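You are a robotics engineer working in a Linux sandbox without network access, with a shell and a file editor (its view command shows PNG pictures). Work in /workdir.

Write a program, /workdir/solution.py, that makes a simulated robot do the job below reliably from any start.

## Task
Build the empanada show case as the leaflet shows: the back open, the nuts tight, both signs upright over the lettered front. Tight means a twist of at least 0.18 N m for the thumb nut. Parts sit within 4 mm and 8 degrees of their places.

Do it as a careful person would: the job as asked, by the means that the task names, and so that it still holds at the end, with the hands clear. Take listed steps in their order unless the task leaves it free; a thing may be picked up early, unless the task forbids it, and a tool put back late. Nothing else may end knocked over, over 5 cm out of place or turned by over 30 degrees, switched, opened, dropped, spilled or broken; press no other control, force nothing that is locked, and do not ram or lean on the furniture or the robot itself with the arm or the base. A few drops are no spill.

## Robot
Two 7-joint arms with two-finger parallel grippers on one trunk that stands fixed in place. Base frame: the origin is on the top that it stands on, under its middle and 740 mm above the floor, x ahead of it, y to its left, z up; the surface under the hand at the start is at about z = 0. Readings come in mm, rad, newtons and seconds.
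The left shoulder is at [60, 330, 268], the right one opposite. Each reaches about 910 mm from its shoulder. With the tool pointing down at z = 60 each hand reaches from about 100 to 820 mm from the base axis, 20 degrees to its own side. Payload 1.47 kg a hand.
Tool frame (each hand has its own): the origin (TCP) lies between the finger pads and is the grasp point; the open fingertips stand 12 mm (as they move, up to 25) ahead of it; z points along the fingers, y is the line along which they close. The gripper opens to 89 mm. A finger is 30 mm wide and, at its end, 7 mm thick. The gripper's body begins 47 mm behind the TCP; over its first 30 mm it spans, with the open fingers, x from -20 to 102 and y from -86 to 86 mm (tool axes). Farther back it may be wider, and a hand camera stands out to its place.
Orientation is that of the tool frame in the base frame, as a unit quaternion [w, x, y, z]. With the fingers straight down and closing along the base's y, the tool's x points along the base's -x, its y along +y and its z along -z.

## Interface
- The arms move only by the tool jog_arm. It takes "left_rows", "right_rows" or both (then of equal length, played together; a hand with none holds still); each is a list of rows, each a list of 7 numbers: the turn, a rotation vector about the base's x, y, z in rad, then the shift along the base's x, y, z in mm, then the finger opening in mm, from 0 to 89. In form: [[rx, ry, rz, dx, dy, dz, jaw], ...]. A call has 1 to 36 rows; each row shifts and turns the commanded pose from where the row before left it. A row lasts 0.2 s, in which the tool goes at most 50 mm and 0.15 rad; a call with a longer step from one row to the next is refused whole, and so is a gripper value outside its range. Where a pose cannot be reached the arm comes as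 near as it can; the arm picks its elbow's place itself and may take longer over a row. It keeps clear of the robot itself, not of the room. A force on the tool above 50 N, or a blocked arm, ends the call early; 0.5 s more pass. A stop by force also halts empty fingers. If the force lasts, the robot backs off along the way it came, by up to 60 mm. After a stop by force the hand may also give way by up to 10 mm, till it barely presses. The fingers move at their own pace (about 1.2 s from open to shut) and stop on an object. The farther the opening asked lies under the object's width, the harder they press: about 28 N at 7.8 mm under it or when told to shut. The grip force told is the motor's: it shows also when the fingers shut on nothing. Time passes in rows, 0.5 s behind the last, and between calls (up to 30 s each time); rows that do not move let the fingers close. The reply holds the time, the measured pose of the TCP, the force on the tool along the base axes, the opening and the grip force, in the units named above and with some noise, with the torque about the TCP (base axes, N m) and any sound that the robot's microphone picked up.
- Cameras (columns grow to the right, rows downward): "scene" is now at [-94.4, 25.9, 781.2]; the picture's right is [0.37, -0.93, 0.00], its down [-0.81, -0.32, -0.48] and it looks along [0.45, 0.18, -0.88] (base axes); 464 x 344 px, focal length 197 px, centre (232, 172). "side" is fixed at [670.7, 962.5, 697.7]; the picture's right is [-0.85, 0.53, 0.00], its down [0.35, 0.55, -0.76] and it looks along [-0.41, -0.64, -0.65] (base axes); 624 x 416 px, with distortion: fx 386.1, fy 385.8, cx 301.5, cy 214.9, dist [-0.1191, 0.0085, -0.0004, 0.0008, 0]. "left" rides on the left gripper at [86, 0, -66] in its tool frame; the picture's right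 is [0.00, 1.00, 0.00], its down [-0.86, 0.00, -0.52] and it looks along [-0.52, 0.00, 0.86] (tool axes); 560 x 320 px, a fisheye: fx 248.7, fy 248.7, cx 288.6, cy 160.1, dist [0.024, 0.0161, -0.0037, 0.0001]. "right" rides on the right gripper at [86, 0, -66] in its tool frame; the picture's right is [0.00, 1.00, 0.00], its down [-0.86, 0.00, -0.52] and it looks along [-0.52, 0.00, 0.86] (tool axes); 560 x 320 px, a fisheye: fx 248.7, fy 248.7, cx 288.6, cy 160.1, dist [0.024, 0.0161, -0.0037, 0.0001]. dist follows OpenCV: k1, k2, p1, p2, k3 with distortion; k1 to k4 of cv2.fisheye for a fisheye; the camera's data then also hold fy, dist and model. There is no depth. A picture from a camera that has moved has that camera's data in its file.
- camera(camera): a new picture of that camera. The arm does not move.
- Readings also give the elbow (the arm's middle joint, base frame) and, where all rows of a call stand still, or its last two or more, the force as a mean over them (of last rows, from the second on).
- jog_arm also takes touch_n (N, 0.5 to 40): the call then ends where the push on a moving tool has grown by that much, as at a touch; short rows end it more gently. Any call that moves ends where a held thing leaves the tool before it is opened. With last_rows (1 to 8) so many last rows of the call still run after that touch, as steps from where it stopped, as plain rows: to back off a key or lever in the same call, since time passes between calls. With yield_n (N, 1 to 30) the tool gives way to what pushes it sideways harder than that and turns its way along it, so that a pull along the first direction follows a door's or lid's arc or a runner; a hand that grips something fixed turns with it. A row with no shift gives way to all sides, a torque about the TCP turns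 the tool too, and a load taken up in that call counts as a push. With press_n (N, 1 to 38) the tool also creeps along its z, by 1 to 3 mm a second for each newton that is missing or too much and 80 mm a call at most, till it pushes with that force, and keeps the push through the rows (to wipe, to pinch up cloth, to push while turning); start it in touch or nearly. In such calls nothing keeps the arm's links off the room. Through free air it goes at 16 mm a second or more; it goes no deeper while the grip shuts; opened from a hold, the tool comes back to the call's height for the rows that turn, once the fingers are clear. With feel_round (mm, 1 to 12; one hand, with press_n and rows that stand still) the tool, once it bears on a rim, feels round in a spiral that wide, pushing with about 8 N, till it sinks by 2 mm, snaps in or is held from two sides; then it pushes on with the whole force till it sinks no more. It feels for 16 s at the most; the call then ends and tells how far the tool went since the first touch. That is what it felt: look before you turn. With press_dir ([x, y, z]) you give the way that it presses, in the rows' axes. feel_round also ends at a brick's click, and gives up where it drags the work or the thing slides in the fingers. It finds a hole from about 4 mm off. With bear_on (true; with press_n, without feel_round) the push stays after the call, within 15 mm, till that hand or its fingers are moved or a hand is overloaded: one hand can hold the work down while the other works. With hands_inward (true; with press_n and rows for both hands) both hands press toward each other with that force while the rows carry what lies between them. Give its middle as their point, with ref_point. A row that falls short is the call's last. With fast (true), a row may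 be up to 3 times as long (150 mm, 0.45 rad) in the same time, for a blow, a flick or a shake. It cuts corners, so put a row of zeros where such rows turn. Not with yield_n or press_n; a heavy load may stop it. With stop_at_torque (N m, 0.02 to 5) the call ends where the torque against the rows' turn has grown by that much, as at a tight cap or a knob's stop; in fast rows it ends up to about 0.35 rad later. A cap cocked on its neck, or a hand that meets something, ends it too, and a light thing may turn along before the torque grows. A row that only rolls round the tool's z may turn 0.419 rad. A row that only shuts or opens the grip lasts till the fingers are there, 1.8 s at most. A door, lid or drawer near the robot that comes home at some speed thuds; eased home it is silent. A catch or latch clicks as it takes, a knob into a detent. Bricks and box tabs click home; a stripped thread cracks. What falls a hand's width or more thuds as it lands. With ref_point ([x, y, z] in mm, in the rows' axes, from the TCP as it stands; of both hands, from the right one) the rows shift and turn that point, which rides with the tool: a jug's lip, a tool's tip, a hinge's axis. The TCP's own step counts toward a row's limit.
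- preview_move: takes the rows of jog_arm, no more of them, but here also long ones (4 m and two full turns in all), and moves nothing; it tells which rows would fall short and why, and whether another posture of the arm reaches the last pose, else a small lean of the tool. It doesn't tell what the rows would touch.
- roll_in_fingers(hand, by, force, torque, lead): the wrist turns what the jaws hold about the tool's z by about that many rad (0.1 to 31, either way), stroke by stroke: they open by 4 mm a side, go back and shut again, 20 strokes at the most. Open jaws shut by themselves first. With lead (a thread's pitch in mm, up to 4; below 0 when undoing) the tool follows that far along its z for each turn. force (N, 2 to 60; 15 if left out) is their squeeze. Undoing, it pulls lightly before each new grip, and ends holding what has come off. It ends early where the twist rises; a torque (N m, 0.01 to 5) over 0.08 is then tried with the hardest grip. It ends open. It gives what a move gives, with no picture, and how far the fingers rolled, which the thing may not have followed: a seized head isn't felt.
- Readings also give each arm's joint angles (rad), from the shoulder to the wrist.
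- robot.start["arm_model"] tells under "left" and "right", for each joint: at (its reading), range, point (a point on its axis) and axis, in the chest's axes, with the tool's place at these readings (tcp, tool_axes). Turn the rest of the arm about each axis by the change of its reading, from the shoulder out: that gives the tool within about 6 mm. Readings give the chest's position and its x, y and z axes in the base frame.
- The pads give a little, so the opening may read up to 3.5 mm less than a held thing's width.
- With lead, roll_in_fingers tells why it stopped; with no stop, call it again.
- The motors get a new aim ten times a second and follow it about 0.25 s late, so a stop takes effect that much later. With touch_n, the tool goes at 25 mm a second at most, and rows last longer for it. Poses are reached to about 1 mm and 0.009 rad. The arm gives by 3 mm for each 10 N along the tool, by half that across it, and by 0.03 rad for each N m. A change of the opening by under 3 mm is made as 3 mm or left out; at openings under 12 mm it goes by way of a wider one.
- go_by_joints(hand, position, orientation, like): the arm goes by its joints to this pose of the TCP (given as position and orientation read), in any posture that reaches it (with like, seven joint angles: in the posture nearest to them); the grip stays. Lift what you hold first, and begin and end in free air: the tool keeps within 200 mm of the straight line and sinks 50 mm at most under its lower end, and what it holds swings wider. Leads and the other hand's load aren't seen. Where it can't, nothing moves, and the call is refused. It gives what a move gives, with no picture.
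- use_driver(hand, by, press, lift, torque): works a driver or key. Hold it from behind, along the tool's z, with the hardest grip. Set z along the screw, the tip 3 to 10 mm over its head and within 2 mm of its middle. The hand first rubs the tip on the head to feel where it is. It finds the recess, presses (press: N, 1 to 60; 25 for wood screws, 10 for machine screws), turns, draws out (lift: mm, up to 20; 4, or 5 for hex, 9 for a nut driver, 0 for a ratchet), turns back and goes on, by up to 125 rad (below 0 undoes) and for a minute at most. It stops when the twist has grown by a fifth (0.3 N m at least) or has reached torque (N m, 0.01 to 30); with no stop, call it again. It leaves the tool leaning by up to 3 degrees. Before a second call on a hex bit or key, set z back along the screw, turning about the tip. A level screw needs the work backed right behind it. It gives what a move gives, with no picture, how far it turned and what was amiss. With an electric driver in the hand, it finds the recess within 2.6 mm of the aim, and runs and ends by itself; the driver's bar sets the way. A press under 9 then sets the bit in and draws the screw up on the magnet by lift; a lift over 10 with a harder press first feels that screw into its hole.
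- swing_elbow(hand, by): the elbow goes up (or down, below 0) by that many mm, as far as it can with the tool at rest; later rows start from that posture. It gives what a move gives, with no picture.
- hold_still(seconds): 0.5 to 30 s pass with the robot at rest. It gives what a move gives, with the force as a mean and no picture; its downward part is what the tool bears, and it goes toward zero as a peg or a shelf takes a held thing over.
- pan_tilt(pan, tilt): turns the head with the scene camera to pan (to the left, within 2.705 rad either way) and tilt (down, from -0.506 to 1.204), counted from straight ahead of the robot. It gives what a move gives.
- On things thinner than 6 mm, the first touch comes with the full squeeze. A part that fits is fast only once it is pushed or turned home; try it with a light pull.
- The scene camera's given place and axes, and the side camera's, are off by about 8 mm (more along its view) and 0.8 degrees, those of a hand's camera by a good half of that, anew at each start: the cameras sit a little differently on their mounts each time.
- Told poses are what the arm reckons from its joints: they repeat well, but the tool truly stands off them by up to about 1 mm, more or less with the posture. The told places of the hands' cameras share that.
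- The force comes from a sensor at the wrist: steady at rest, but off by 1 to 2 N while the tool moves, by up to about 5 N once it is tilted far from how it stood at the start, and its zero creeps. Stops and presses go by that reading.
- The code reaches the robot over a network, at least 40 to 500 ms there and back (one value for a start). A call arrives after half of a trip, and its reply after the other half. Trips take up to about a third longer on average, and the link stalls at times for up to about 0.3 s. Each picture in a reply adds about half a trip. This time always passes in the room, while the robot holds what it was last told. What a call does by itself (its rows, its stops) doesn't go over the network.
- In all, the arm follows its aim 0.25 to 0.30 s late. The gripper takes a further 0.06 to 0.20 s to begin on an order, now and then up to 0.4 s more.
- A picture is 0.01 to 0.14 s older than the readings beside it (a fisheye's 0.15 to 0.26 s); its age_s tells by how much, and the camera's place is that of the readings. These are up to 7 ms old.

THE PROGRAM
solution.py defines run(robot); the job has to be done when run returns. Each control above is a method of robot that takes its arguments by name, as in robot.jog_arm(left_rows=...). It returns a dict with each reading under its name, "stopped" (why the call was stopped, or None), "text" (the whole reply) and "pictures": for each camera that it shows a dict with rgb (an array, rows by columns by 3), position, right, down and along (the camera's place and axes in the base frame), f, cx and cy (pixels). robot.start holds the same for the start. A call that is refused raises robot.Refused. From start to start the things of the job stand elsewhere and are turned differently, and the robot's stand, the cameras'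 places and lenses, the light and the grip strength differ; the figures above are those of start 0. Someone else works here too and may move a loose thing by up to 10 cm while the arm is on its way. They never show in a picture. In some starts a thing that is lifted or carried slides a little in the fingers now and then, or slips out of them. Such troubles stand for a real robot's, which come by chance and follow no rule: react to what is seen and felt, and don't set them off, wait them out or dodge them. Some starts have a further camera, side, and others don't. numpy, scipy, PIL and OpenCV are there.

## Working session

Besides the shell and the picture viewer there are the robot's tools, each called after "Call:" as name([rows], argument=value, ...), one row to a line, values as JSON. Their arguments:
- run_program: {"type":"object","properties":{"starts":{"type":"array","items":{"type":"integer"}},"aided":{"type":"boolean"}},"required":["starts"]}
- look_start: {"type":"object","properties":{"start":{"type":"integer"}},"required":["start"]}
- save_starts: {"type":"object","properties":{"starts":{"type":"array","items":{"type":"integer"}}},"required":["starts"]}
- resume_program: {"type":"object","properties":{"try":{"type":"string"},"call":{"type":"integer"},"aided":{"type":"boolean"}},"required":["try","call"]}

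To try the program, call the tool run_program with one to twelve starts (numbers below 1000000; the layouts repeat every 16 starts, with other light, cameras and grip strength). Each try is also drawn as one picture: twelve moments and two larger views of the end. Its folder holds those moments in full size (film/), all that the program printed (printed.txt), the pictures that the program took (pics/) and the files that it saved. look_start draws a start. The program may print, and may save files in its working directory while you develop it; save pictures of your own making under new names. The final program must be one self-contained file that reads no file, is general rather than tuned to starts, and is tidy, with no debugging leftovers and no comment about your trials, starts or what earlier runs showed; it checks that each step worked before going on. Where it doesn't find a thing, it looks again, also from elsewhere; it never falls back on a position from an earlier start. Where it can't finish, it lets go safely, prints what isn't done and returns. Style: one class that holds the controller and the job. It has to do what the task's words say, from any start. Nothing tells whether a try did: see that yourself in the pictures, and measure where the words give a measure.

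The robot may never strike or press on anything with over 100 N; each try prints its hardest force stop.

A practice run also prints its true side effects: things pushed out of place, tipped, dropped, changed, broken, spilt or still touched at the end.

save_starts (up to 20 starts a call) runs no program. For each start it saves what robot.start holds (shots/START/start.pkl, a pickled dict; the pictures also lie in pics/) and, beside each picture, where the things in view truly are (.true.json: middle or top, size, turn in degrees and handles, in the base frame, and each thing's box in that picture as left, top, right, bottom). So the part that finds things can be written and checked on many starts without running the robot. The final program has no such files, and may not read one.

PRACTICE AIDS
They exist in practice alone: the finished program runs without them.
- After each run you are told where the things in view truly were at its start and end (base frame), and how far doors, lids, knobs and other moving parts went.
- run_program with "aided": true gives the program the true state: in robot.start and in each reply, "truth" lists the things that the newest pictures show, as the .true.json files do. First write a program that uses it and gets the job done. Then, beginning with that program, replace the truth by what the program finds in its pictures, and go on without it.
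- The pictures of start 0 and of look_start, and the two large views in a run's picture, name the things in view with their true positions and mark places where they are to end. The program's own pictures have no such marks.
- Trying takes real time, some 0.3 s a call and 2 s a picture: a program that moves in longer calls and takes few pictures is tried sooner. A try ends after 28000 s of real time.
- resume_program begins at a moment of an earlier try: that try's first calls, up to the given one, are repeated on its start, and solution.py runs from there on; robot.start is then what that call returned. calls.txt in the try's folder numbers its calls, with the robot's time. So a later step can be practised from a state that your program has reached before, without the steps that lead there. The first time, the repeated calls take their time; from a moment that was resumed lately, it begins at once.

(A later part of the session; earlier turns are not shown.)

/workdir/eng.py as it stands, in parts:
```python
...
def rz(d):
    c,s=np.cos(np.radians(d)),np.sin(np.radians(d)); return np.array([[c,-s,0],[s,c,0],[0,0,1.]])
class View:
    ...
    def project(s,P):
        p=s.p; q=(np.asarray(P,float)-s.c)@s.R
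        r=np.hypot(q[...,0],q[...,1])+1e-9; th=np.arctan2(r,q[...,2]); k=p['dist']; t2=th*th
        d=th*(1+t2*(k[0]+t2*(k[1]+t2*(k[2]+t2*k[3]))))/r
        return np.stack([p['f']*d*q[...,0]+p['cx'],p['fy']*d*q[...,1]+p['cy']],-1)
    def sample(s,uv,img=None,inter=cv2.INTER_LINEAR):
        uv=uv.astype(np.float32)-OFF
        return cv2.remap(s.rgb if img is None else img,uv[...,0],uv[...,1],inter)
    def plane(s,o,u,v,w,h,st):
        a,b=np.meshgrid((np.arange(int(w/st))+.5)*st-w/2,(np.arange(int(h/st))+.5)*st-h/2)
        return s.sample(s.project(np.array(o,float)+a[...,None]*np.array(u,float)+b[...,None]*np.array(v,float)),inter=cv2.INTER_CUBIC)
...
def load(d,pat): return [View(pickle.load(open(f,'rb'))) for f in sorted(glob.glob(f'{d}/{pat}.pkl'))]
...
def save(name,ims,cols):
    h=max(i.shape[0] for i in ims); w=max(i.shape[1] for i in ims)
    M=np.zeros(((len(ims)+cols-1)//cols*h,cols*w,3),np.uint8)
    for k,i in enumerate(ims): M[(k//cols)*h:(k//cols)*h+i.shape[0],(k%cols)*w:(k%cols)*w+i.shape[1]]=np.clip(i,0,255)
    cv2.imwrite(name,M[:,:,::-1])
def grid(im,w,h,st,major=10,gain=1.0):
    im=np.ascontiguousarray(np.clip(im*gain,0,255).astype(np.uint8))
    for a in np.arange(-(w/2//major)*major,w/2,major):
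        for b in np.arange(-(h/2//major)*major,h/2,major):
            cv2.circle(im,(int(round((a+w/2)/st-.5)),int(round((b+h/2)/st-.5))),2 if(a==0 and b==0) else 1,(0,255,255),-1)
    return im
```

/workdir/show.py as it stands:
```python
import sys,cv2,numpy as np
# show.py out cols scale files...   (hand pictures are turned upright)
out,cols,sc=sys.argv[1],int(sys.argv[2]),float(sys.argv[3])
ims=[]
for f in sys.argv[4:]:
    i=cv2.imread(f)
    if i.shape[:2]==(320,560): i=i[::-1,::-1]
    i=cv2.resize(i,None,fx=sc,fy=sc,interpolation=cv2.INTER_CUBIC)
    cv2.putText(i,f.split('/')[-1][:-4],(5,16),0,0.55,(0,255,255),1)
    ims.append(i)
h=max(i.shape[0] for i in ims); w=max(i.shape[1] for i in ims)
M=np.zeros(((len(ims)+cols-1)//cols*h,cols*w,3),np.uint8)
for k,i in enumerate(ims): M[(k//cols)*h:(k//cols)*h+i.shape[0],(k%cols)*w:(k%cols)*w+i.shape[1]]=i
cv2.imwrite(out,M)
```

Call:
run_program(starts=[16,21,22,23,24,25,26,27,28,29,30,31], aided=true)

```text
start 16: the program ran to its end; ended at 73 s after 47 calls; force stops 0; side effects: none; picture: runs/013_start16/film.png
truly, at the start (base frame, mm): show case base middle [400.0, 195.0, 84.0], turned -93.0 degrees; tea light middle [331.0, 29.0, 8.0], turned -100.0 degrees; tea light middle [449.0, 29.0, 8.0], turned -87.0 degrees; warming tray middle [391.0, -110.0, 10.0], turned -112.0 degrees; slotted post middle [130.0, -38.0, 68.0], turned -79.0 degrees; slotted post middle [141.0, -97.0, 68.0], turned -79.0 degrees; slotted post middle [152.0, -156.0, 68.0], turned -79.0 degrees; slotted post middle [164.0, -215.0, 68.0], turned -79.0 degrees; long pane middle [208.0, 504.0, 67.0], turned -121.0 degrees; short pane middle [146.0, 488.0, 67.0], turned -121.0 degrees; short pane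 middle [154.0, 589.0, 67.0], turned -121.0 degrees; show case roof middle [456.0, 511.0, 17.0], turned -103.0 degrees; black flavour sign middle [189.0, 78.0, 30.0], turned -63.0 degrees; yellow flavour sign middle [232.0, 100.0, 30.0], turned -63.0 degrees; thumb nut middle [102.0, 246.0, 7.0], turned -112.0 degrees; thumb nut middle [252.0, 221.0, 7.0], turned -89.0 degrees
truly, at the end (base frame, mm): show case base middle [400.0, 195.0, 84.0], turned -93.0 degrees; tea light middle [331.0, 29.0, 8.0], turned -100.0 degrees; tea light middle [449.0, 29.0, 8.0], turned -87.0 degrees; warming tray middle [391.0, -110.0, 10.0], turned -112.0 degrees; slotted post middle [130.0, -38.0, 68.0], turned -79.0 degrees; slotted post middle [141.0, -97.0, 68.0], turned -79.0 degrees; slotted post middle [152.0, -156.0, 68.0], turned -79.0 degrees; slotted post middle [164.0, -215.0, 68.0], turned -79.0 degrees; long pane middle [208.0, 504.0, 67.0], turned -121.0 degrees; short pane middle [146.0, 488.0, 67.0], turned -121.0 degrees; short pane middle [154.0, 589.0, 67.0], turned -121.0 degrees; show case roof middle [456.0, 511.0, 17.0], turned -103.0 degrees; black flavour sign middle [189.0, 78.0, 30.0], turned -63.0 degrees; yellow flavour sign middle [232.0, 100.0, 30.0], turned -63.0 degrees; thumb nut middle [102.0, 246.0, 7.0], turned -112.0 degrees; thumb nut middle [252.0, 221.0, 7.0], turned -89.0 degrees

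start 21: the program ran to its end; ended at 71 s after 47 calls; force stops 0; side effects: none; picture: runs/013_start21/film.png
truly, at the start (base frame, mm): show case base middle [413.0, 204.0, 84.0], turned -93.0 degrees; tea light middle [310.0, -16.0, 8.0], turned -100.0 degrees; tea light middle [425.0, 9.0, 8.0], turned -87.0 degrees; warming tray middle [421.0, -125.0, 10.0], turned -89.0 degrees; slotted post middle [221.0, -33.0, 68.0], turned -106.0 degrees; slotted post middle [204.0, -90.0, 68.0], turned -106.0 degrees; slotted post middle [188.0, -148.0, 68.0], turned -106.0 degrees; slotted post middle [171.0, -206.0, 68.0], turned -106.0 degrees; long pane middle [251.0, 569.0, 67.0], turned -70.0 degrees; short pane middle [224.0, 512.0, 67.0], turned -70.0 degrees; short pane middle [151.0, 581.0, 67.0], turned -70.0 degrees; show case roof middle [449.0, 522.0, 17.0], turned -70.0 degrees; black flavour sign middle [165.0, 70.0, 30.0], turned -105.0 degrees; yellow flavour sign middle [212.0, 57.0, 30.0], turned -105.0 degrees; thumb nut middle [194.0, 358.0, 7.0], turned -111.0 degrees; thumb nut middle [279.0, 335.0, 7.0], turned -103.0 degrees
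truly, at the end (base frame, mm): show case base middle [413.0, 204.0, 84.0], turned -93.0 degrees; tea light middle [310.0, -16.0, 8.0], turned -100.0 degrees; tea light middle [425.0, 9.0, 8.0], turned -87.0 degrees; warming tray middle [421.0, -125.0, 10.0], turned -89.0 degrees; slotted post middle [221.0, -33.0, 68.0], turned -106.0 degrees; slotted post middle [204.0, -90.0, 68.0], turned -106.0 degrees; slotted post middle [188.0, -148.0, 68.0], turned -106.0 degrees; slotted post middle [171.0, -206.0, 68.0], turned -106.0 degrees; long pane middle [251.0, 569.0, 67.0], turned -70.0 degrees; short pane middle [224.0, 512.0, 67.0], turned -70.0 degrees; short pane middle [151.0, 581.0, 67.0], turned -70.0 degrees; show case roof middle [449.0, 522.0, 17.0], turned -70.0 degrees; black flavour sign middle [165.0, 70.0, 30.0], turned -105.0 degrees; yellow flavour sign middle [212.0, 57.0, 30.0], turned -105.0 degrees; thumb nut middle [194.0, 358.0, 7.0], turned -111.0 degrees; thumb nut middle [279.0, 335.0, 7.0], turned -103.0 degrees

start 22: the program ran to its end; ended at 70 s after 47 calls; force stops 0; side effects: none; picture: runs/013_start22/film.png
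truly, at the start (base frame, mm): show case base middle [376.0, 225.0, 84.0], turned -81.0 degrees; tea light middle [317.0, 41.0, 8.0], turned -80.0 degrees; tea light middle [443.0, 31.0, 8.0], turned -82.0 degrees; warming tray middle [291.0, -137.0, 10.0], turned -97.0 degrees; slotted post middle [119.0, 19.0, 68.0], turned -93.0 degrees; slotted post middle [116.0, -41.0, 68.0], turned -93.0 degrees; slotted post middle [113.0, -101.0, 68.0], turned -93.0 degrees; slotted post middle [109.0, -161.0, 68.0], turned -93.0 degrees; long pane middle [254.0, 547.0, 67.0], turned -79.0 degrees; short pane middle [218.0, 495.0, 67.0], turned -79.0 degrees; short pane middle [157.0, 575.0, 67.0], turned -79.0 degrees; show case roof middle [423.0, 542.0, 17.0], turned -70.0 degrees; black flavour sign middle [182.0, 61.0, 30.0], turned -84.0 degrees; yellow flavour sign middle [229.0, 66.0, 30.0], turned -84.0 degrees; thumb nut middle [170.0, 375.0, 7.0], turned -75.0 degrees; thumb nut middle [221.0, 301.0, 7.0], turned -99.0 degrees
truly, at the end (base frame, mm): show case base middle [376.0, 225.0, 84.0], turned -81.0 degrees; tea light middle [317.0, 41.0, 8.0], turned -80.0 degrees; tea light middle [443.0, 31.0, 8.0], turned -82.0 degrees; warming tray middle [291.0, -137.0, 10.0], turned -97.0 degrees; slotted post middle [119.0, 19.0, 68.0], turned -93.0 degrees; slotted post middle [116.0, -41.0, 68.0], turned -93.0 degrees; slotted post middle [113.0, -101.0, 68.0], turned -93.0 degrees; slotted post middle [109.0, -161.0, 68.0], turned -93.0 degrees; long pane middle [254.0, 547.0, 67.0], turned -79.0 degrees; short pane middle [218.0, 495.0, 67.0], turned -79.0 degrees; short pane middle [157.0, 575.0, 67.0], turned -79.0 degrees; show case roof middle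 [423.0, 542.0, 17.0], turned -70.0 degrees; black flavour sign middle [182.0, 61.0, 30.0], turned -84.0 degrees; yellow flavour sign middle [229.0, 66.0, 30.0], turned -84.0 degrees; thumb nut middle [170.0, 375.0, 7.0], turned -75.0 degrees; thumb nut middle [221.0, 301.0, 7.0], turned -99.0 degrees

start 23: the program ran to its end; ended at 78 s after 47 calls; force stops 0; side effects: none; picture: runs/013_start23/film.png
truly, at the start (base frame, mm): show case base middle [392.0, 220.0, 84.0], turned -80.0 degrees; tea light middle [326.0, -6.0, 8.0], turned -98.0 degrees; tea light middle [420.0, 23.0, 8.0], turned -78.0 degrees; warming tray middle [425.0, -137.0, 10.0], turned -80.0 degrees; slotted post middle [128.0, -20.0, 68.0], turned -93.0 degrees; slotted post middle [125.0, -80.0, 68.0], turned -93.0 degrees; slotted post middle [121.0, -140.0, 68.0], turned -93.0 degrees; slotted post middle [118.0, -200.0, 68.0], turned -93.0 degrees; long pane middle [217.0, 520.0, 67.0], turned -81.0 degrees; short pane middle [179.0, 468.0, 67.0], turned -81.0 degrees; short pane middle [120.0, 550.0, 67.0], turned -81.0 degrees; show case roof middle [471.0, 535.0, 17.0], turned -73.0 degrees; black flavour sign middle [196.0, 71.0, 30.0], turned -87.0 degrees; yellow flavour sign middle [244.0, 74.0, 30.0], turned -87.0 degrees; thumb nut middle [175.0, 358.0, 7.0], turned -86.0 degrees; thumb nut middle [313.0, 387.0, 7.0], turned -122.0 degrees
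truly, at the end (base frame, mm): show case base middle [392.0, 220.0, 84.0], turned -80.0 degrees; tea light middle [326.0, -6.0, 8.0], turned -98.0 degrees; tea light middle [420.0, 23.0, 8.0], turned -78.0 degrees; warming tray middle [425.0, -137.0, 10.0], turned -80.0 degrees; slotted post middle [128.0, -20.0, 68.0], turned -93.0 degrees; slotted post middle [125.0, -80.0, 68.0], turned -93.0 degrees; slotted post middle [121.0, -140.0, 68.0], turned -93.0 degrees; slotted post middle [118.0, -200.0, 68.0], turned -93.0 degrees; long pane middle [217.0, 520.0, 67.0], turned -81.0 degrees; short pane middle [179.0, 468.0, 67.0], turned -81.0 degrees; short pane middle [120.0, 550.0, 67.0], turned -81.0 degrees; show case roof middle [471.0, 535.0, 17.0], turned -73.0 degrees; black flavour sign middle [196.0, 71.0, 30.0], turned -87.0 degrees; yellow flavour sign middle [244.0, 74.0, 30.0], turned -87.0 degrees; thumb nut middle [175.0, 358.0, 7.0], turned -86.0 degrees; thumb nut middle [313.0, 387.0, 7.0], turned -122.0 degrees

start 24: the program ran to its end; ended at 73 s after 47 calls; force stops 0; side effects: none; picture: runs/013_start24/film.png
truly, at the start (base frame, mm): show case base middle [414.0, 203.0, 84.0], turned -92.0 degrees; tea light middle [299.0, 2.0, 8.0], turned -80.0 degrees; tea light middle [398.0, 35.0, 8.0], turned -62.0 degrees; warming tray middle [385.0, -123.0, 10.0], turned -109.0 degrees; slotted post middle [123.0, -12.0, 68.0], turned -58.0 degrees; slotted post middle [154.0, -63.0, 68.0], turned -58.0 degrees; slotted post middle [186.0, -114.0, 68.0], turned -58.0 degrees; slotted post middle [218.0, -165.0, 68.0], turned -58.0 degrees; long pane middle [254.0, 542.0, 67.0], turned -97.0 degrees; short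 pane middle [204.0, 502.0, 67.0], turned -97.0 degrees; short pane middle [170.0, 597.0, 67.0], turned -97.0 degrees; show case roof middle [455.0, 498.0, 17.0], turned -91.0 degrees; black flavour sign middle [180.0, 91.0, 30.0], turned -83.0 degrees; yellow flavour sign middle [228.0, 97.0, 30.0], turned -83.0 degrees; thumb nut middle [267.0, 228.0, 7.0], turned -79.0 degrees; thumb nut middle [229.0, 304.0, 7.0], turned -60.0 degrees
truly, at the end (base frame, mm): show case base middle [414.0, 203.0, 84.0], turned -92.0 degrees; tea light middle [299.0, 2.0, 8.0], turned -80.0 degrees; tea light middle [398.0, 35.0, 8.0], turned -62.0 degrees; warming tray middle [385.0, -123.0, 10.0], turned -109.0 degrees; slotted post middle [123.0, -12.0, 68.0], turned -58.0 degrees; slotted post middle [154.0, -63.0, 68.0], turned -58.0 degrees; slotted post middle [186.0, -114.0, 68.0], turned -58.0 degrees; slotted post middle [218.0, -165.0, 68.0], turned -58.0 degrees; long pane middle [254.0, 542.0, 67.0], turned -97.0 degrees; short pane middle [204.0, 502.0, 67.0], turned -97.0 degrees; short pane middle [170.0, 597.0, 67.0], turned -97.0 degrees; show case roof middle [455.0, 498.0, 17.0], turned -91.0 degrees; black flavour sign middle [180.0, 91.0, 30.0], turned -83.0 degrees; yellow flavour sign middle [228.0, 97.0, 30.0], turned -83.0 degrees; thumb nut middle [267.0, 228.0, 7.0], turned -79.0 degrees; thumb nut middle [229.0, 304.0, 7.0], turned -60.0 degrees

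start 25: the program ran to its end; ended at 75 s after 45 calls; force stops 0; side effects: none; picture: runs/013_start25/film.png
truly, at the start (base frame, mm): show case base middle [399.0, 227.0, 84.0], turned -100.0 degrees; tea light middle [288.0, 12.0, 8.0], turned -91.0 degrees; tea light middle [471.0, 15.0, 8.0], turned -75.0 degrees; warming tray middle [416.0, -127.0, 10.0], turned -59.0 degrees; slotted post middle [176.0, -55.0, 68.0], turned -78.0 degrees; slotted post middle [188.0, -114.0, 68.0], turned -78.0 degrees; slotted post middle [200.0, -173.0, 68.0], turned -78.0 degrees; slotted post middle [212.0, -231.0, 68.0], turned -78.0 degrees; long pane middle [234.0, 547.0, 67.0], turned -65.0 degrees; short pane middle [211.0, 487.0, 67.0], turned -65.0 degrees; short pane middle [133.0, 551.0, 67.0], turned -65.0 degrees; show case roof middle [443.0, 542.0, 17.0], turned -96.0 degrees; black flavour sign middle [184.0, 102.0, 30.0], turned -85.0 degrees; yellow flavour sign middle [232.0, 107.0, 30.0], turned -85.0 degrees; thumb nut middle [258.0, 308.0, 7.0], turned -60.0 degrees; thumb nut middle [127.0, 250.0, 7.0], turned -74.0 degrees
truly, at the end (base frame, mm): show case base middle [399.0, 227.0, 84.0], turned -100.0 degrees; tea light middle [288.0, 12.0, 8.0], turned -91.0 degrees; tea light middle [471.0, 15.0, 8.0], turned -75.0 degrees; warming tray middle [416.0, -127.0, 10.0], turned -59.0 degrees; slotted post middle [176.0, -55.0, 68.0], turned -78.0 degrees; slotted post middle [188.0, -114.0, 68.0], turned -78.0 degrees; slotted post middle [200.0, -173.0, 68.0], turned -78.0 degrees; slotted post middle [212.0, -231.0, 68.0], turned -78.0 degrees; long pane middle [234.0, 547.0, 67.0], turned -65.0 degrees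; short pane middle [211.0, 487.0, 67.0], turned -65.0 degrees; short pane middle [133.0, 551.0, 67.0], turned -65.0 degrees; show case roof middle [443.0, 542.0, 17.0], turned -96.0 degrees; black flavour sign middle [184.0, 102.0, 30.0], turned -85.0 degrees; yellow flavour sign middle [232.0, 107.0, 30.0], turned -85.0 degrees; thumb nut middle [258.0, 308.0, 7.0], turned -60.0 degrees; thumb nut middle [127.0, 250.0, 7.0], turned -74.0 degrees

start 26: the program ran to its end; ended at 70 s after 47 calls; force stops 0; side effects: none; picture: runs/013_start26/film.png
truly, at the start (base frame, mm): show case base middle [390.0, 171.0, 84.0], turned -101.0 degrees; tea light middle [270.0, -39.0, 8.0], turned -85.0 degrees; tea light middle [339.0, -7.0, 8.0], turned -66.0 degrees; warming tray middle [421.0, -172.0, 10.0], turned -63.0 degrees; slotted post middle [166.0, -83.0, 68.0], turned -123.0 degrees; slotted post middle [133.0, -133.0, 68.0], turned -123.0 degrees; slotted post middle [100.0, -183.0, 68.0], turned -123.0 degrees; slotted post middle [68.0, -233.0, 68.0], turned -123.0 degrees; long pane middle [250.0, 479.0, 67.0], turned -88.0 degrees; short pane middle [207.0, 432.0, 67.0], turned -88.0 degrees; short pane middle [159.0, 521.0, 67.0], turned -88.0 degrees; show case roof middle [439.0, 464.0, 17.0], turned -61.0 degrees; black flavour sign middle [168.0, 60.0, 30.0], turned -109.0 degrees; yellow flavour sign middle [214.0, 45.0, 30.0], turned -109.0 degrees; thumb nut middle [251.0, 265.0, 7.0], turned -94.0 degrees; thumb nut middle [178.0, 289.0, 7.0], turned -111.0 degrees
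truly, at the end (base frame, mm): show case base middle [390.0, 171.0, 84.0], turned -101.0 degrees; tea light middle [270.0, -39.0, 8.0], turned -85.0 degrees; tea light middle [339.0, -7.0, 8.0], turned -66.0 degrees; warming tray middle [421.0, -172.0, 10.0], turned -63.0 degrees; slotted post middle [166.0, -83.0, 68.0], turned -123.0 degrees; slotted post middle [133.0, -133.0, 68.0], turned -123.0 degrees; slotted post middle [100.0, -183.0, 68.0], turned -123.0 degrees; slotted post middle [68.0, -233.0, 68.0], turned -123.0 degrees; long pane middle [250.0, 479.0, 67.0], turned -88.0 degrees; short pane middle [207.0, 432.0, 67.0], turned -88.0 degrees; short pane middle [159.0, 521.0, 67.0], turned -88.0 degrees; show case roof middle [439.0, 464.0, 17.0], turned -61.0 degrees; black flavour sign middle [168.0, 60.0, 30.0], turned -109.0 degrees; yellow flavour sign middle [214.0, 45.0, 30.0], turned -109.0 degrees; thumb nut middle [251.0, 265.0, 7.0], turned -94.0 degrees; thumb nut middle [178.0, 289.0, 7.0], turned -111.0 degrees

start 27: the program ran to its end; ended at 82 s after 47 calls; force stops 0; side effects: none; picture: runs/013_start27/film.png
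truly, at the start (base frame, mm): show case base middle [358.0, 229.0, 84.0], turned -88.0 degrees; tea light middle [271.0, 40.0, 8.0], turned -80.0 degrees; tea light middle [355.0, 36.0, 8.0], turned -94.0 degrees; warming tray middle [342.0, -82.0, 10.0], turned -102.0 degrees; slotted post middle [210.0, -76.0, 68.0], turned -125.0 degrees; slotted post middle [176.0, -125.0, 68.0], turned -125.0 degrees; slotted post middle [142.0, -175.0, 68.0], turned -125.0 degrees; slotted post middle [108.0, -224.0, 68.0], turned -125.0 degrees; long pane middle [201.0, 524.0, 67.0], turned -99.0 degrees; short pane middle [150.0, 487.0, 67.0], turned -99.0 degrees; short pane middle [118.0, 582.0, 67.0], turned -99.0 degrees; show case roof middle [459.0, 507.0, 17.0], turned -93.0 degrees; black flavour sign middle [141.0, 74.0, 30.0], turned -128.0 degrees; yellow flavour sign middle [179.0, 45.0, 30.0], turned -128.0 degrees; thumb nut middle [62.0, 245.0, 7.0], turned -99.0 degrees; thumb nut middle [197.0, 300.0, 7.0], turned -88.0 degrees
truly, at the end (base frame, mm): show case base middle [358.0, 229.0, 84.0], turned -88.0 degrees; tea light middle [271.0, 40.0, 8.0], turned -80.0 degrees; tea light middle [355.0, 36.0, 8.0], turned -94.0 degrees; warming tray middle [342.0, -82.0, 10.0], turned -102.0 degrees; slotted post middle [210.0, -76.0, 68.0], turned -125.0 degrees; slotted post middle [176.0, -125.0, 68.0], turned -125.0 degrees; slotted post middle [142.0, -175.0, 68.0], turned -125.0 degrees; slotted post middle [108.0, -224.0, 68.0], turned -125.0 degrees; long pane middle [201.0, 524.0, 67.0], turned -99.0 degrees; short pane middle [150.0, 487.0, 67.0], turned -99.0 degrees; short pane middle [118.0, 582.0, 67.0], turned -99.0 degrees; show case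 roof middle [459.0, 507.0, 17.0], turned -93.0 degrees; black flavour sign middle [141.0, 74.0, 30.0], turned -128.0 degrees; yellow flavour sign middle [179.0, 45.0, 30.0], turned -128.0 degrees; thumb nut middle [62.0, 245.0, 7.0], turned -99.0 degrees; thumb nut middle [197.0, 300.0, 7.0], turned -88.0 degrees

start 28: the program ran to its end; ended at 74 s after 43 calls; force stops 0; side effects: none; picture: runs/013_start28/film.png
truly, at the start (base frame, mm): show case base middle [404.0, 237.0, 84.0], turned -88.0 degrees; tea light middle [270.0, 126.0, 8.0], turned -109.0 degrees; tea light middle [312.0, 62.0, 8.0], turned -85.0 degrees; warming tray middle [388.0, -97.0, 10.0], turned -120.0 degrees; slotted post middle [216.0, -44.0, 68.0], turned -96.0 degrees; slotted post middle [210.0, -104.0, 68.0], turned -96.0 degrees; slotted post middle [203.0, -163.0, 68.0], turned -96.0 degrees; slotted post middle [197.0, -223.0, 68.0], turned -96.0 degrees; long pane middle [222.0, 521.0, 67.0], turned -79.0 degrees; short pane middle [186.0, 468.0, 67.0], turned -79.0 degrees; short pane middle [125.0, 549.0, 67.0], turned -79.0 degrees; show case roof middle [384.0, 515.0, 17.0], turned -95.0 degrees; black flavour sign middle [154.0, 107.0, 30.0], turned -83.0 degrees; yellow flavour sign middle [202.0, 112.0, 30.0], turned -83.0 degrees; thumb nut middle [194.0, 355.0, 7.0], turned -118.0 degrees; thumb nut middle [259.0, 196.0, 7.0], turned -83.0 degrees
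truly, at the end (base frame, mm): show case base middle [404.0, 237.0, 84.0], turned -88.0 degrees; tea light middle [270.0, 126.0, 8.0], turned -109.0 degrees; tea light middle [312.0, 62.0, 8.0], turned -85.0 degrees; warming tray middle [388.0, -97.0, 10.0], turned -120.0 degrees; slotted post middle [216.0, -44.0, 68.0], turned -96.0 degrees; slotted post middle [210.0, -104.0, 68.0], turned -96.0 degrees; slotted post middle [203.0, -163.0, 68.0], turned -96.0 degrees; slotted post middle [197.0, -223.0, 68.0], turned -96.0 degrees; long pane middle [222.0, 521.0, 67.0], turned -79.0 degrees; short pane middle [186.0, 468.0, 67.0], turned -79.0 degrees; short pane middle [125.0, 549.0, 67.0], turned -79.0 degrees; show case roof middle [384.0, 515.0, 17.0], turned -95.0 degrees; black flavour sign middle [154.0, 107.0, 30.0], turned -83.0 degrees; yellow flavour sign middle [202.0, 112.0, 30.0], turned -83.0 degrees; thumb nut middle [194.0, 355.0, 7.0], turned -118.0 degrees; thumb nut middle [259.0, 196.0, 7.0], turned -83.0 degrees

start 29: the program ran to its end; ended at 72 s after 47 calls; force stops 0; side effects: none; picture: runs/013_start29/film.png
truly, at the start (base frame, mm): show case base middle [369.0, 212.0, 84.0], turned -98.0 degrees; tea light middle [266.0, 29.0, 8.0], turned -97.0 degrees; tea light middle [440.0, 36.0, 8.0], turned -90.0 degrees; warming tray middle [369.0, -135.0, 10.0], turned -97.0 degrees; slotted post middle [221.0, -75.0, 68.0], turned -85.0 degrees; slotted post middle [226.0, -135.0, 68.0], turned -85.0 degrees; slotted post middle [231.0, -195.0, 68.0], turned -85.0 degrees; slotted post middle [237.0, -255.0, 68.0], turned -85.0 degrees; long pane middle [285.0, 581.0, 67.0], turned -88.0 degrees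; short pane middle [242.0, 535.0, 67.0], turned -88.0 degrees; short pane middle [194.0, 624.0, 67.0], turned -88.0 degrees; show case roof middle [444.0, 514.0, 17.0], turned -75.0 degrees; black flavour sign middle [140.0, 100.0, 30.0], turned -79.0 degrees; yellow flavour sign middle [187.0, 110.0, 30.0], turned -79.0 degrees; thumb nut middle [147.0, 373.0, 7.0], turned -71.0 degrees; thumb nut middle [205.0, 336.0, 7.0], turned -68.0 degrees
truly, at the end (base frame, mm): show case base middle [369.0, 212.0, 84.0], turned -98.0 degrees; tea light middle [266.0, 29.0, 8.0], turned -97.0 degrees; tea light middle [440.0, 36.0, 8.0], turned -90.0 degrees; warming tray middle [369.0, -135.0, 10.0], turned -97.0 degrees; slotted post middle [221.0, -75.0, 68.0], turned -85.0 degrees; slotted post middle [226.0, -135.0, 68.0], turned -85.0 degrees; slotted post middle [231.0, -195.0, 68.0], turned -85.0 degrees; slotted post middle [237.0, -255.0, 68.0], turned -85.0 degrees; long pane middle [285.0, 581.0, 67.0], turned -88.0 degrees; short pane middle [242.0, 535.0, 67.0], turned -88.0 degrees; short pane middle [194.0, 624.0, 67.0], turned -88.0 degrees; show case roof middle [444.0, 514.0, 17.0], turned -75.0 degrees; black flavour sign middle [140.0, 100.0, 30.0], turned -79.0 degrees; yellow flavour sign middle [187.0, 110.0, 30.0], turned -79.0 degrees; thumb nut middle [147.0, 373.0, 7.0], turned -71.0 degrees; thumb nut middle [205.0, 336.0, 7.0], turned -68.0 degrees

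start 30: the program ran to its end; ended at 81 s after 47 calls; force stops 0; side effects: none; picture: runs/013_start30/film.png
truly, at the start (base frame, mm): show case base middle [396.0, 210.0, 84.0], turned -91.0 degrees; tea light middle [287.0, 32.0, 8.0], turned -79.0 degrees; tea light middle [347.0, 27.0, 8.0], turned -97.0 degrees; warming tray middle [377.0, -118.0, 10.0], turned -97.0 degrees; slotted post middle [173.0, -43.0, 68.0], turned -77.0 degrees; slotted post middle [187.0, -101.0, 68.0], turned -77.0 degrees; slotted post middle [200.0, -160.0, 68.0], turned -77.0 degrees; slotted post middle [214.0, -218.0, 68.0], turned -77.0 degrees; long pane middle [227.0, 537.0, 67.0], turned -88.0 degrees; short pane middle [183.0, 491.0, 67.0], turned -88.0 degrees; short pane middle [135.0, 579.0, 67.0], turned -88.0 degrees; show case roof middle [450.0, 537.0, 17.0], turned -65.0 degrees; black flavour sign middle [173.0, 83.0, 30.0], turned -99.0 degrees; yellow flavour sign middle [221.0, 76.0, 30.0], turned -99.0 degrees; thumb nut middle [133.0, 265.0, 7.0], turned -51.0 degrees; thumb nut middle [257.0, 369.0, 7.0], turned -104.0 degrees
truly, at the end (base frame, mm): show case base middle [396.0, 210.0, 84.0], turned -91.0 degrees; tea light middle [287.0, 32.0, 8.0], turned -79.0 degrees; tea light middle [347.0, 27.0, 8.0], turned -97.0 degrees; warming tray middle [377.0, -118.0, 10.0], turned -97.0 degrees; slotted post middle [173.0, -43.0, 68.0], turned -77.0 degrees; slotted post middle [187.0, -101.0, 68.0], turned -77.0 degrees; slotted post middle [200.0, -160.0, 68.0], turned -77.0 degrees; slotted post middle [214.0, -218.0, 68.0], turned -77.0 degrees; long pane middle [227.0, 537.0, 67.0], turned -88.0 degrees; short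 pane middle [183.0, 491.0, 67.0], turned -88.0 degrees; short pane middle [135.0, 579.0, 67.0], turned -88.0 degrees; show case roof middle [450.0, 537.0, 17.0], turned -65.0 degrees; black flavour sign middle [173.0, 83.0, 30.0], turned -99.0 degrees; yellow flavour sign middle [221.0, 76.0, 30.0], turned -99.0 degrees; thumb nut middle [133.0, 265.0, 7.0], turned -51.0 degrees; thumb nut middle [257.0, 369.0, 7.0], turned -104.0 degrees

start 31: the program ran to its end; ended at 74 s after 45 calls; force stops 0; side effects: none; picture: runs/013_start31/film.png
truly, at the start (base frame, mm): show case base middle [399.0, 220.0, 84.0], turned -96.0 degrees; tea light middle [446.0, 40.0, 8.0], turned -88.0 degrees; tea light middle [357.0, 32.0, 8.0], turned -100.0 degrees; warming tray middle [414.0, -92.0, 10.0], turned -95.0 degrees; slotted post middle [207.0, -43.0, 68.0], turned -115.0 degrees; slotted post middle [182.0, -97.0, 68.0], turned -115.0 degrees; slotted post middle [156.0, -152.0, 68.0], turned -115.0 degrees; slotted post middle [131.0, -206.0, 68.0], turned -115.0 degrees; long pane middle [237.0, 524.0, 67.0], turned -108.0 degrees; short pane middle [180.0, 496.0, 67.0], turned -108.0 degrees; short pane middle [165.0, 595.0, 67.0], turned -108.0 degrees; show case roof middle [470.0, 523.0, 17.0], turned -92.0 degrees; black flavour sign middle [196.0, 102.0, 30.0], turned -122.0 degrees; yellow flavour sign middle [237.0, 77.0, 30.0], turned -122.0 degrees; thumb nut middle [218.0, 366.0, 7.0], turned -122.0 degrees; thumb nut middle [252.0, 247.0, 7.0], turned -115.0 degrees
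truly, at the end (base frame, mm): show case base middle [399.0, 220.0, 84.0], turned -96.0 degrees; tea light middle [446.0, 40.0, 8.0], turned -88.0 degrees; tea light middle [357.0, 32.0, 8.0], turned -100.0 degrees; warming tray middle [414.0, -92.0, 10.0], turned -95.0 degrees; slotted post middle [207.0, -43.0, 68.0], turned -115.0 degrees; slotted post middle [182.0, -97.0, 68.0], turned -115.0 degrees; slotted post middle [156.0, -152.0, 68.0], turned -115.0 degrees; slotted post middle [131.0, -206.0, 68.0], turned -115.0 degrees; long pane middle [237.0, 524.0, 67.0], turned -108.0 degrees; short pane middle [180.0, 496.0, 67.0], turned -108.0 degrees; short pane middle [165.0, 595.0, 67.0], turned -108.0 degrees; show case roof middle [470.0, 523.0, 17.0], turned -92.0 degrees; black flavour sign middle [196.0, 102.0, 30.0], turned -122.0 degrees; yellow flavour sign middle [237.0, 77.0, 30.0], turned -122.0 degrees; thumb nut middle [218.0, 366.0, 7.0], turned -122.0 degrees; thumb nut middle [252.0, 247.0, 7.0], turned -115.0 degrees
```

```bash
cd /workdir; grep -H REFUSED runs/013*/log.txt | cut -c1-100; python show.py v/a.png 4 0.8 runs/012_start{1,2,3,4}/sl1.png runs/013_start*/sl1.png
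```

```text
runs/013_start25/log.txt:REFUSED right [407.48 275.07 246.33] -100.0 0 [ 1.05  0.92  0.    0.64 -0. 
runs/013_start28/log.txt:REFUSED right [452.78 238.7  246.33] -178.0 0 [0.97 1.23 0.   0.06 0.   1.8
runs/013_start28/log.txt:REFUSED right [402.3  285.78 246.33] -88.0 0 [ 1.06  0.92  0.    0.64  0.  
runs/013_start31/log.txt:REFUSED right [404.1  268.54 246.33] -96.0 0 [ 1.05  0.86  0.    0.73  0.  
```

View /workdir/v/a.png

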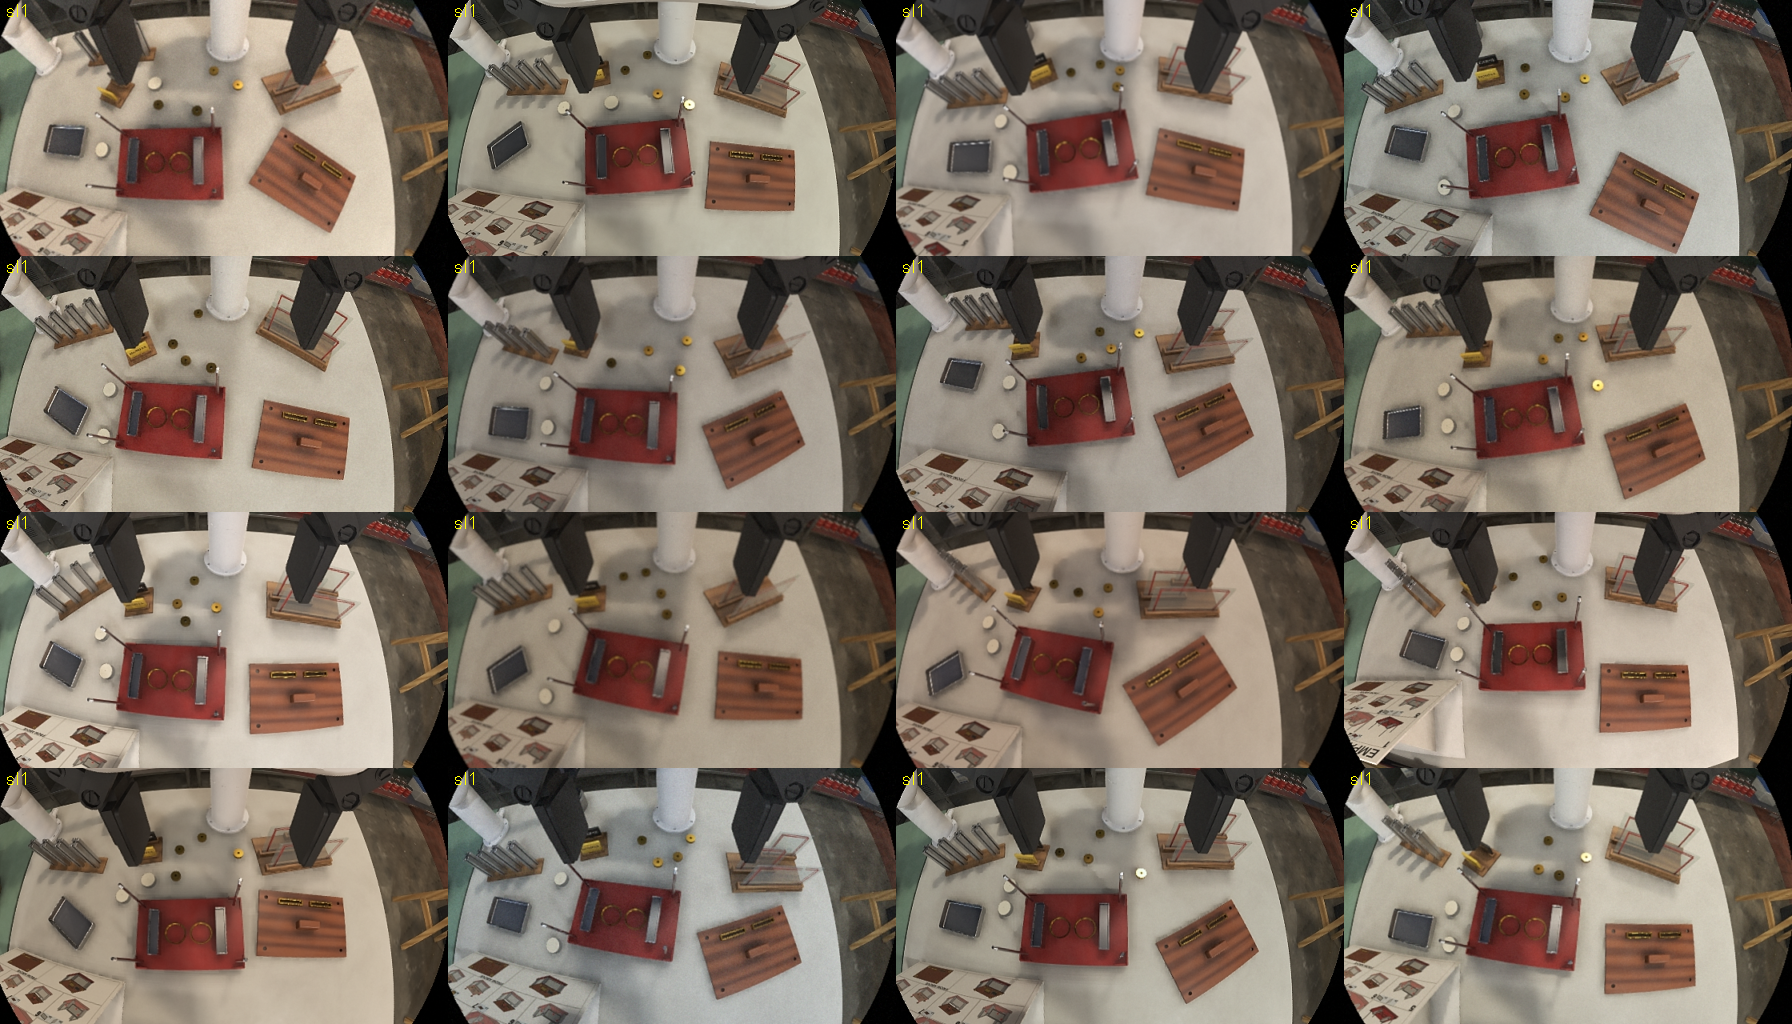

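```bash
cd /workdir; cat > data.py <<'E'
import glob,json,pickle,re,numpy as np
DIRS=sorted(glob.glob('runs/012_start*')+glob.glob('runs/013_start*'),key=lambda d:int(d.split('start')[1])%16)
def truth(n):
    T={}
    for f in glob.glob(f'/workdir/shots/{n%16}/pics/*.true.json'):
        for t in json.load(open(f))['things']: T[(t['name'],*t['centre'])]=t
    out={}
    for t in T.values(): out.setdefault(t['name'],[]).append((*t['centre'][:2],t['yaw']))
    return out
def pics(d,pat): return [pickle.load(open(f,'rb')) for f in sorted(glob.glob(f'{d}/{pat}.pkl'))]
E
cat > t.py <<'E'
from eng import *; from data import *
S={}; ims=[]
for d in DIRS:
    n=int(d.split('start')[1]); T=truth(n); V=[View(p) for p in pics(d,'[sc]l?')]
    px=np.vstack([v.rgb[150:300:3,100:460:3].reshape(-1,3) for v in V]); m=px.max(1); sat=1-px.min(1)/(m+1)
    w=np.median(px[(sat<0.3)&(m>np.percentile(m,50))],0); print(n,w,end='; ')
    def add(k,P):
        for v in V:
            u=v.project(np.array(P,float))
            ok=(u[:,0]>60)&(u[:,0]<500)&(u[:,1]>10)&(u[:,1]<190)
            if ok.any(): c=v.sample(u[ok][None])[0]/w*160+10; S.setdefault(k,[]).append(np.c_[np.log(c[:,0]/c[:,1]),np.log(c[:,1]/c[:,2]),c.mean(1)/170])
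    W=lambda p,o:[rz(p[2])@np.array(q,float)+[p[0],p[1],0] for q in o]
    add('base',W(T['show case base'][0],[(0,50,27),(0,-50,27),(30,60,27),(-30,-60,27)]))
    add('roof',W(T['show case roof'][0],[(x,y,6) for x in(-80,60) for y in(-20,10,30,45,60)]))
    add('holder',W(T['show case roof'][0],[(x,y,17) for x in(-42,42) for y in(-57,-47)]))
    add('tray',W(T['warming tray'][0],[(x,y,10) for x in(-40,0,40) for y in(-10,10)]))
    for t in T['tea light']: add('tea',W(t,[(8,0,16),(-8,0,16)]))
    for t in T['thumb nut']: add('nut',W(t,[(7,0,13),(-7,0,13)]))
    add('ysign',W(T['yellow flavour sign'][0],[(0,0,49),(15,0,49)]));add('bsign',W(T['black flavour sign'][0],[(0,0,49),(15,0,49)]))
    add('rack',W(T['yellow flavour sign'][0],[(35,-24,8),(-35,-24,8)]))
    add('pane',W(T['long pane'][0],[(0,0,113),(30,0,113)]))
    v=V[2]; st=2; im=v.plane((420,100,0),(0,-1,0),(-1,0,0),900,500,st); ims.append(grid(im,900,500,st,50,1.2))
print()
for k,s in S.items(): s=np.vstack(s); print(k,len(s),*np.percentile(s,[5,25,50,75,95],axis=0).T)
save('v/a.png',ims,4)
E
python t.py
```

```text
16 [190. 180. 161.]; 1 [182. 168. 149.]; 2 [183. 176. 156.]; 3 [170. 159. 147.]; 4 [170. 169. 160.]; 21 [155. 146. 134.]; 22 [169. 159. 147.]; 23 [157. 144. 126.]; 24 [192. 182. 167.]; 25 [169. 155. 136.]; 26 [174. 155. 136.]; 27 [161. 150. 136.]; 28 [178. 163. 142.]; 29 [156. 158. 153.]; 30 [173. 166. 150.]; 31 [186. 179. 162.]; 
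base 547 [0.49 0.65 0.73 0.77 0.83] [-0.06 -0.03 -0.02  0.    0.03] [0.37 0.42 0.45 0.49 0.57]
roof 682 [0.17 0.3  0.35 0.39 0.42] [0.02 0.11 0.15 0.19 0.24] [0.49 0.54 0.59 0.66 0.79]
holder 315 [0.13 0.21 0.26 0.32 0.44] [0.13 0.29 0.36 0.5  0.83] [0.2  0.31 0.4  0.51 0.71]
tray 349 [-0.11 -0.06 -0.04 -0.02 -0.  ] [-0.23 -0.15 -0.11 -0.09 -0.04] [0.36 0.41 0.45 0.51 0.68]
tea 257 [-0.01  0.    0.01  0.01  0.03] [0.02 0.03 0.04 0.05 0.07] [0.81 1.   1.07 1.14 1.2 ]
nut 292 [0.01 0.11 0.15 0.19 0.23] [0.06 0.37 0.53 0.62 0.74] [0.23 0.32 0.4  0.62 1.14]
ysign 55 [0.11 0.12 0.14 0.17 0.22] [0.52 0.6  0.65 0.73 0.82] [0.37 0.65 0.73 0.82 0.9 ]
bsign 52 [-0.01  0.    0.02  0.06  0.09] [-0.01  0.    0.02  0.05  0.12] [0.2  0.24 0.36 0.53 0.95]
rack 65 [0.08 0.16 0.22 0.23 0.26] [0.05 0.19 0.26 0.29 0.64] [0.33 0.48 0.59 0.7  0.81]
pane 7 [0.08 0.1  0.12 0.14 0.15] [0.02 0.03 0.05 0.05 0.07] [0.62 0.62 0.69 0.71 0.74]
```

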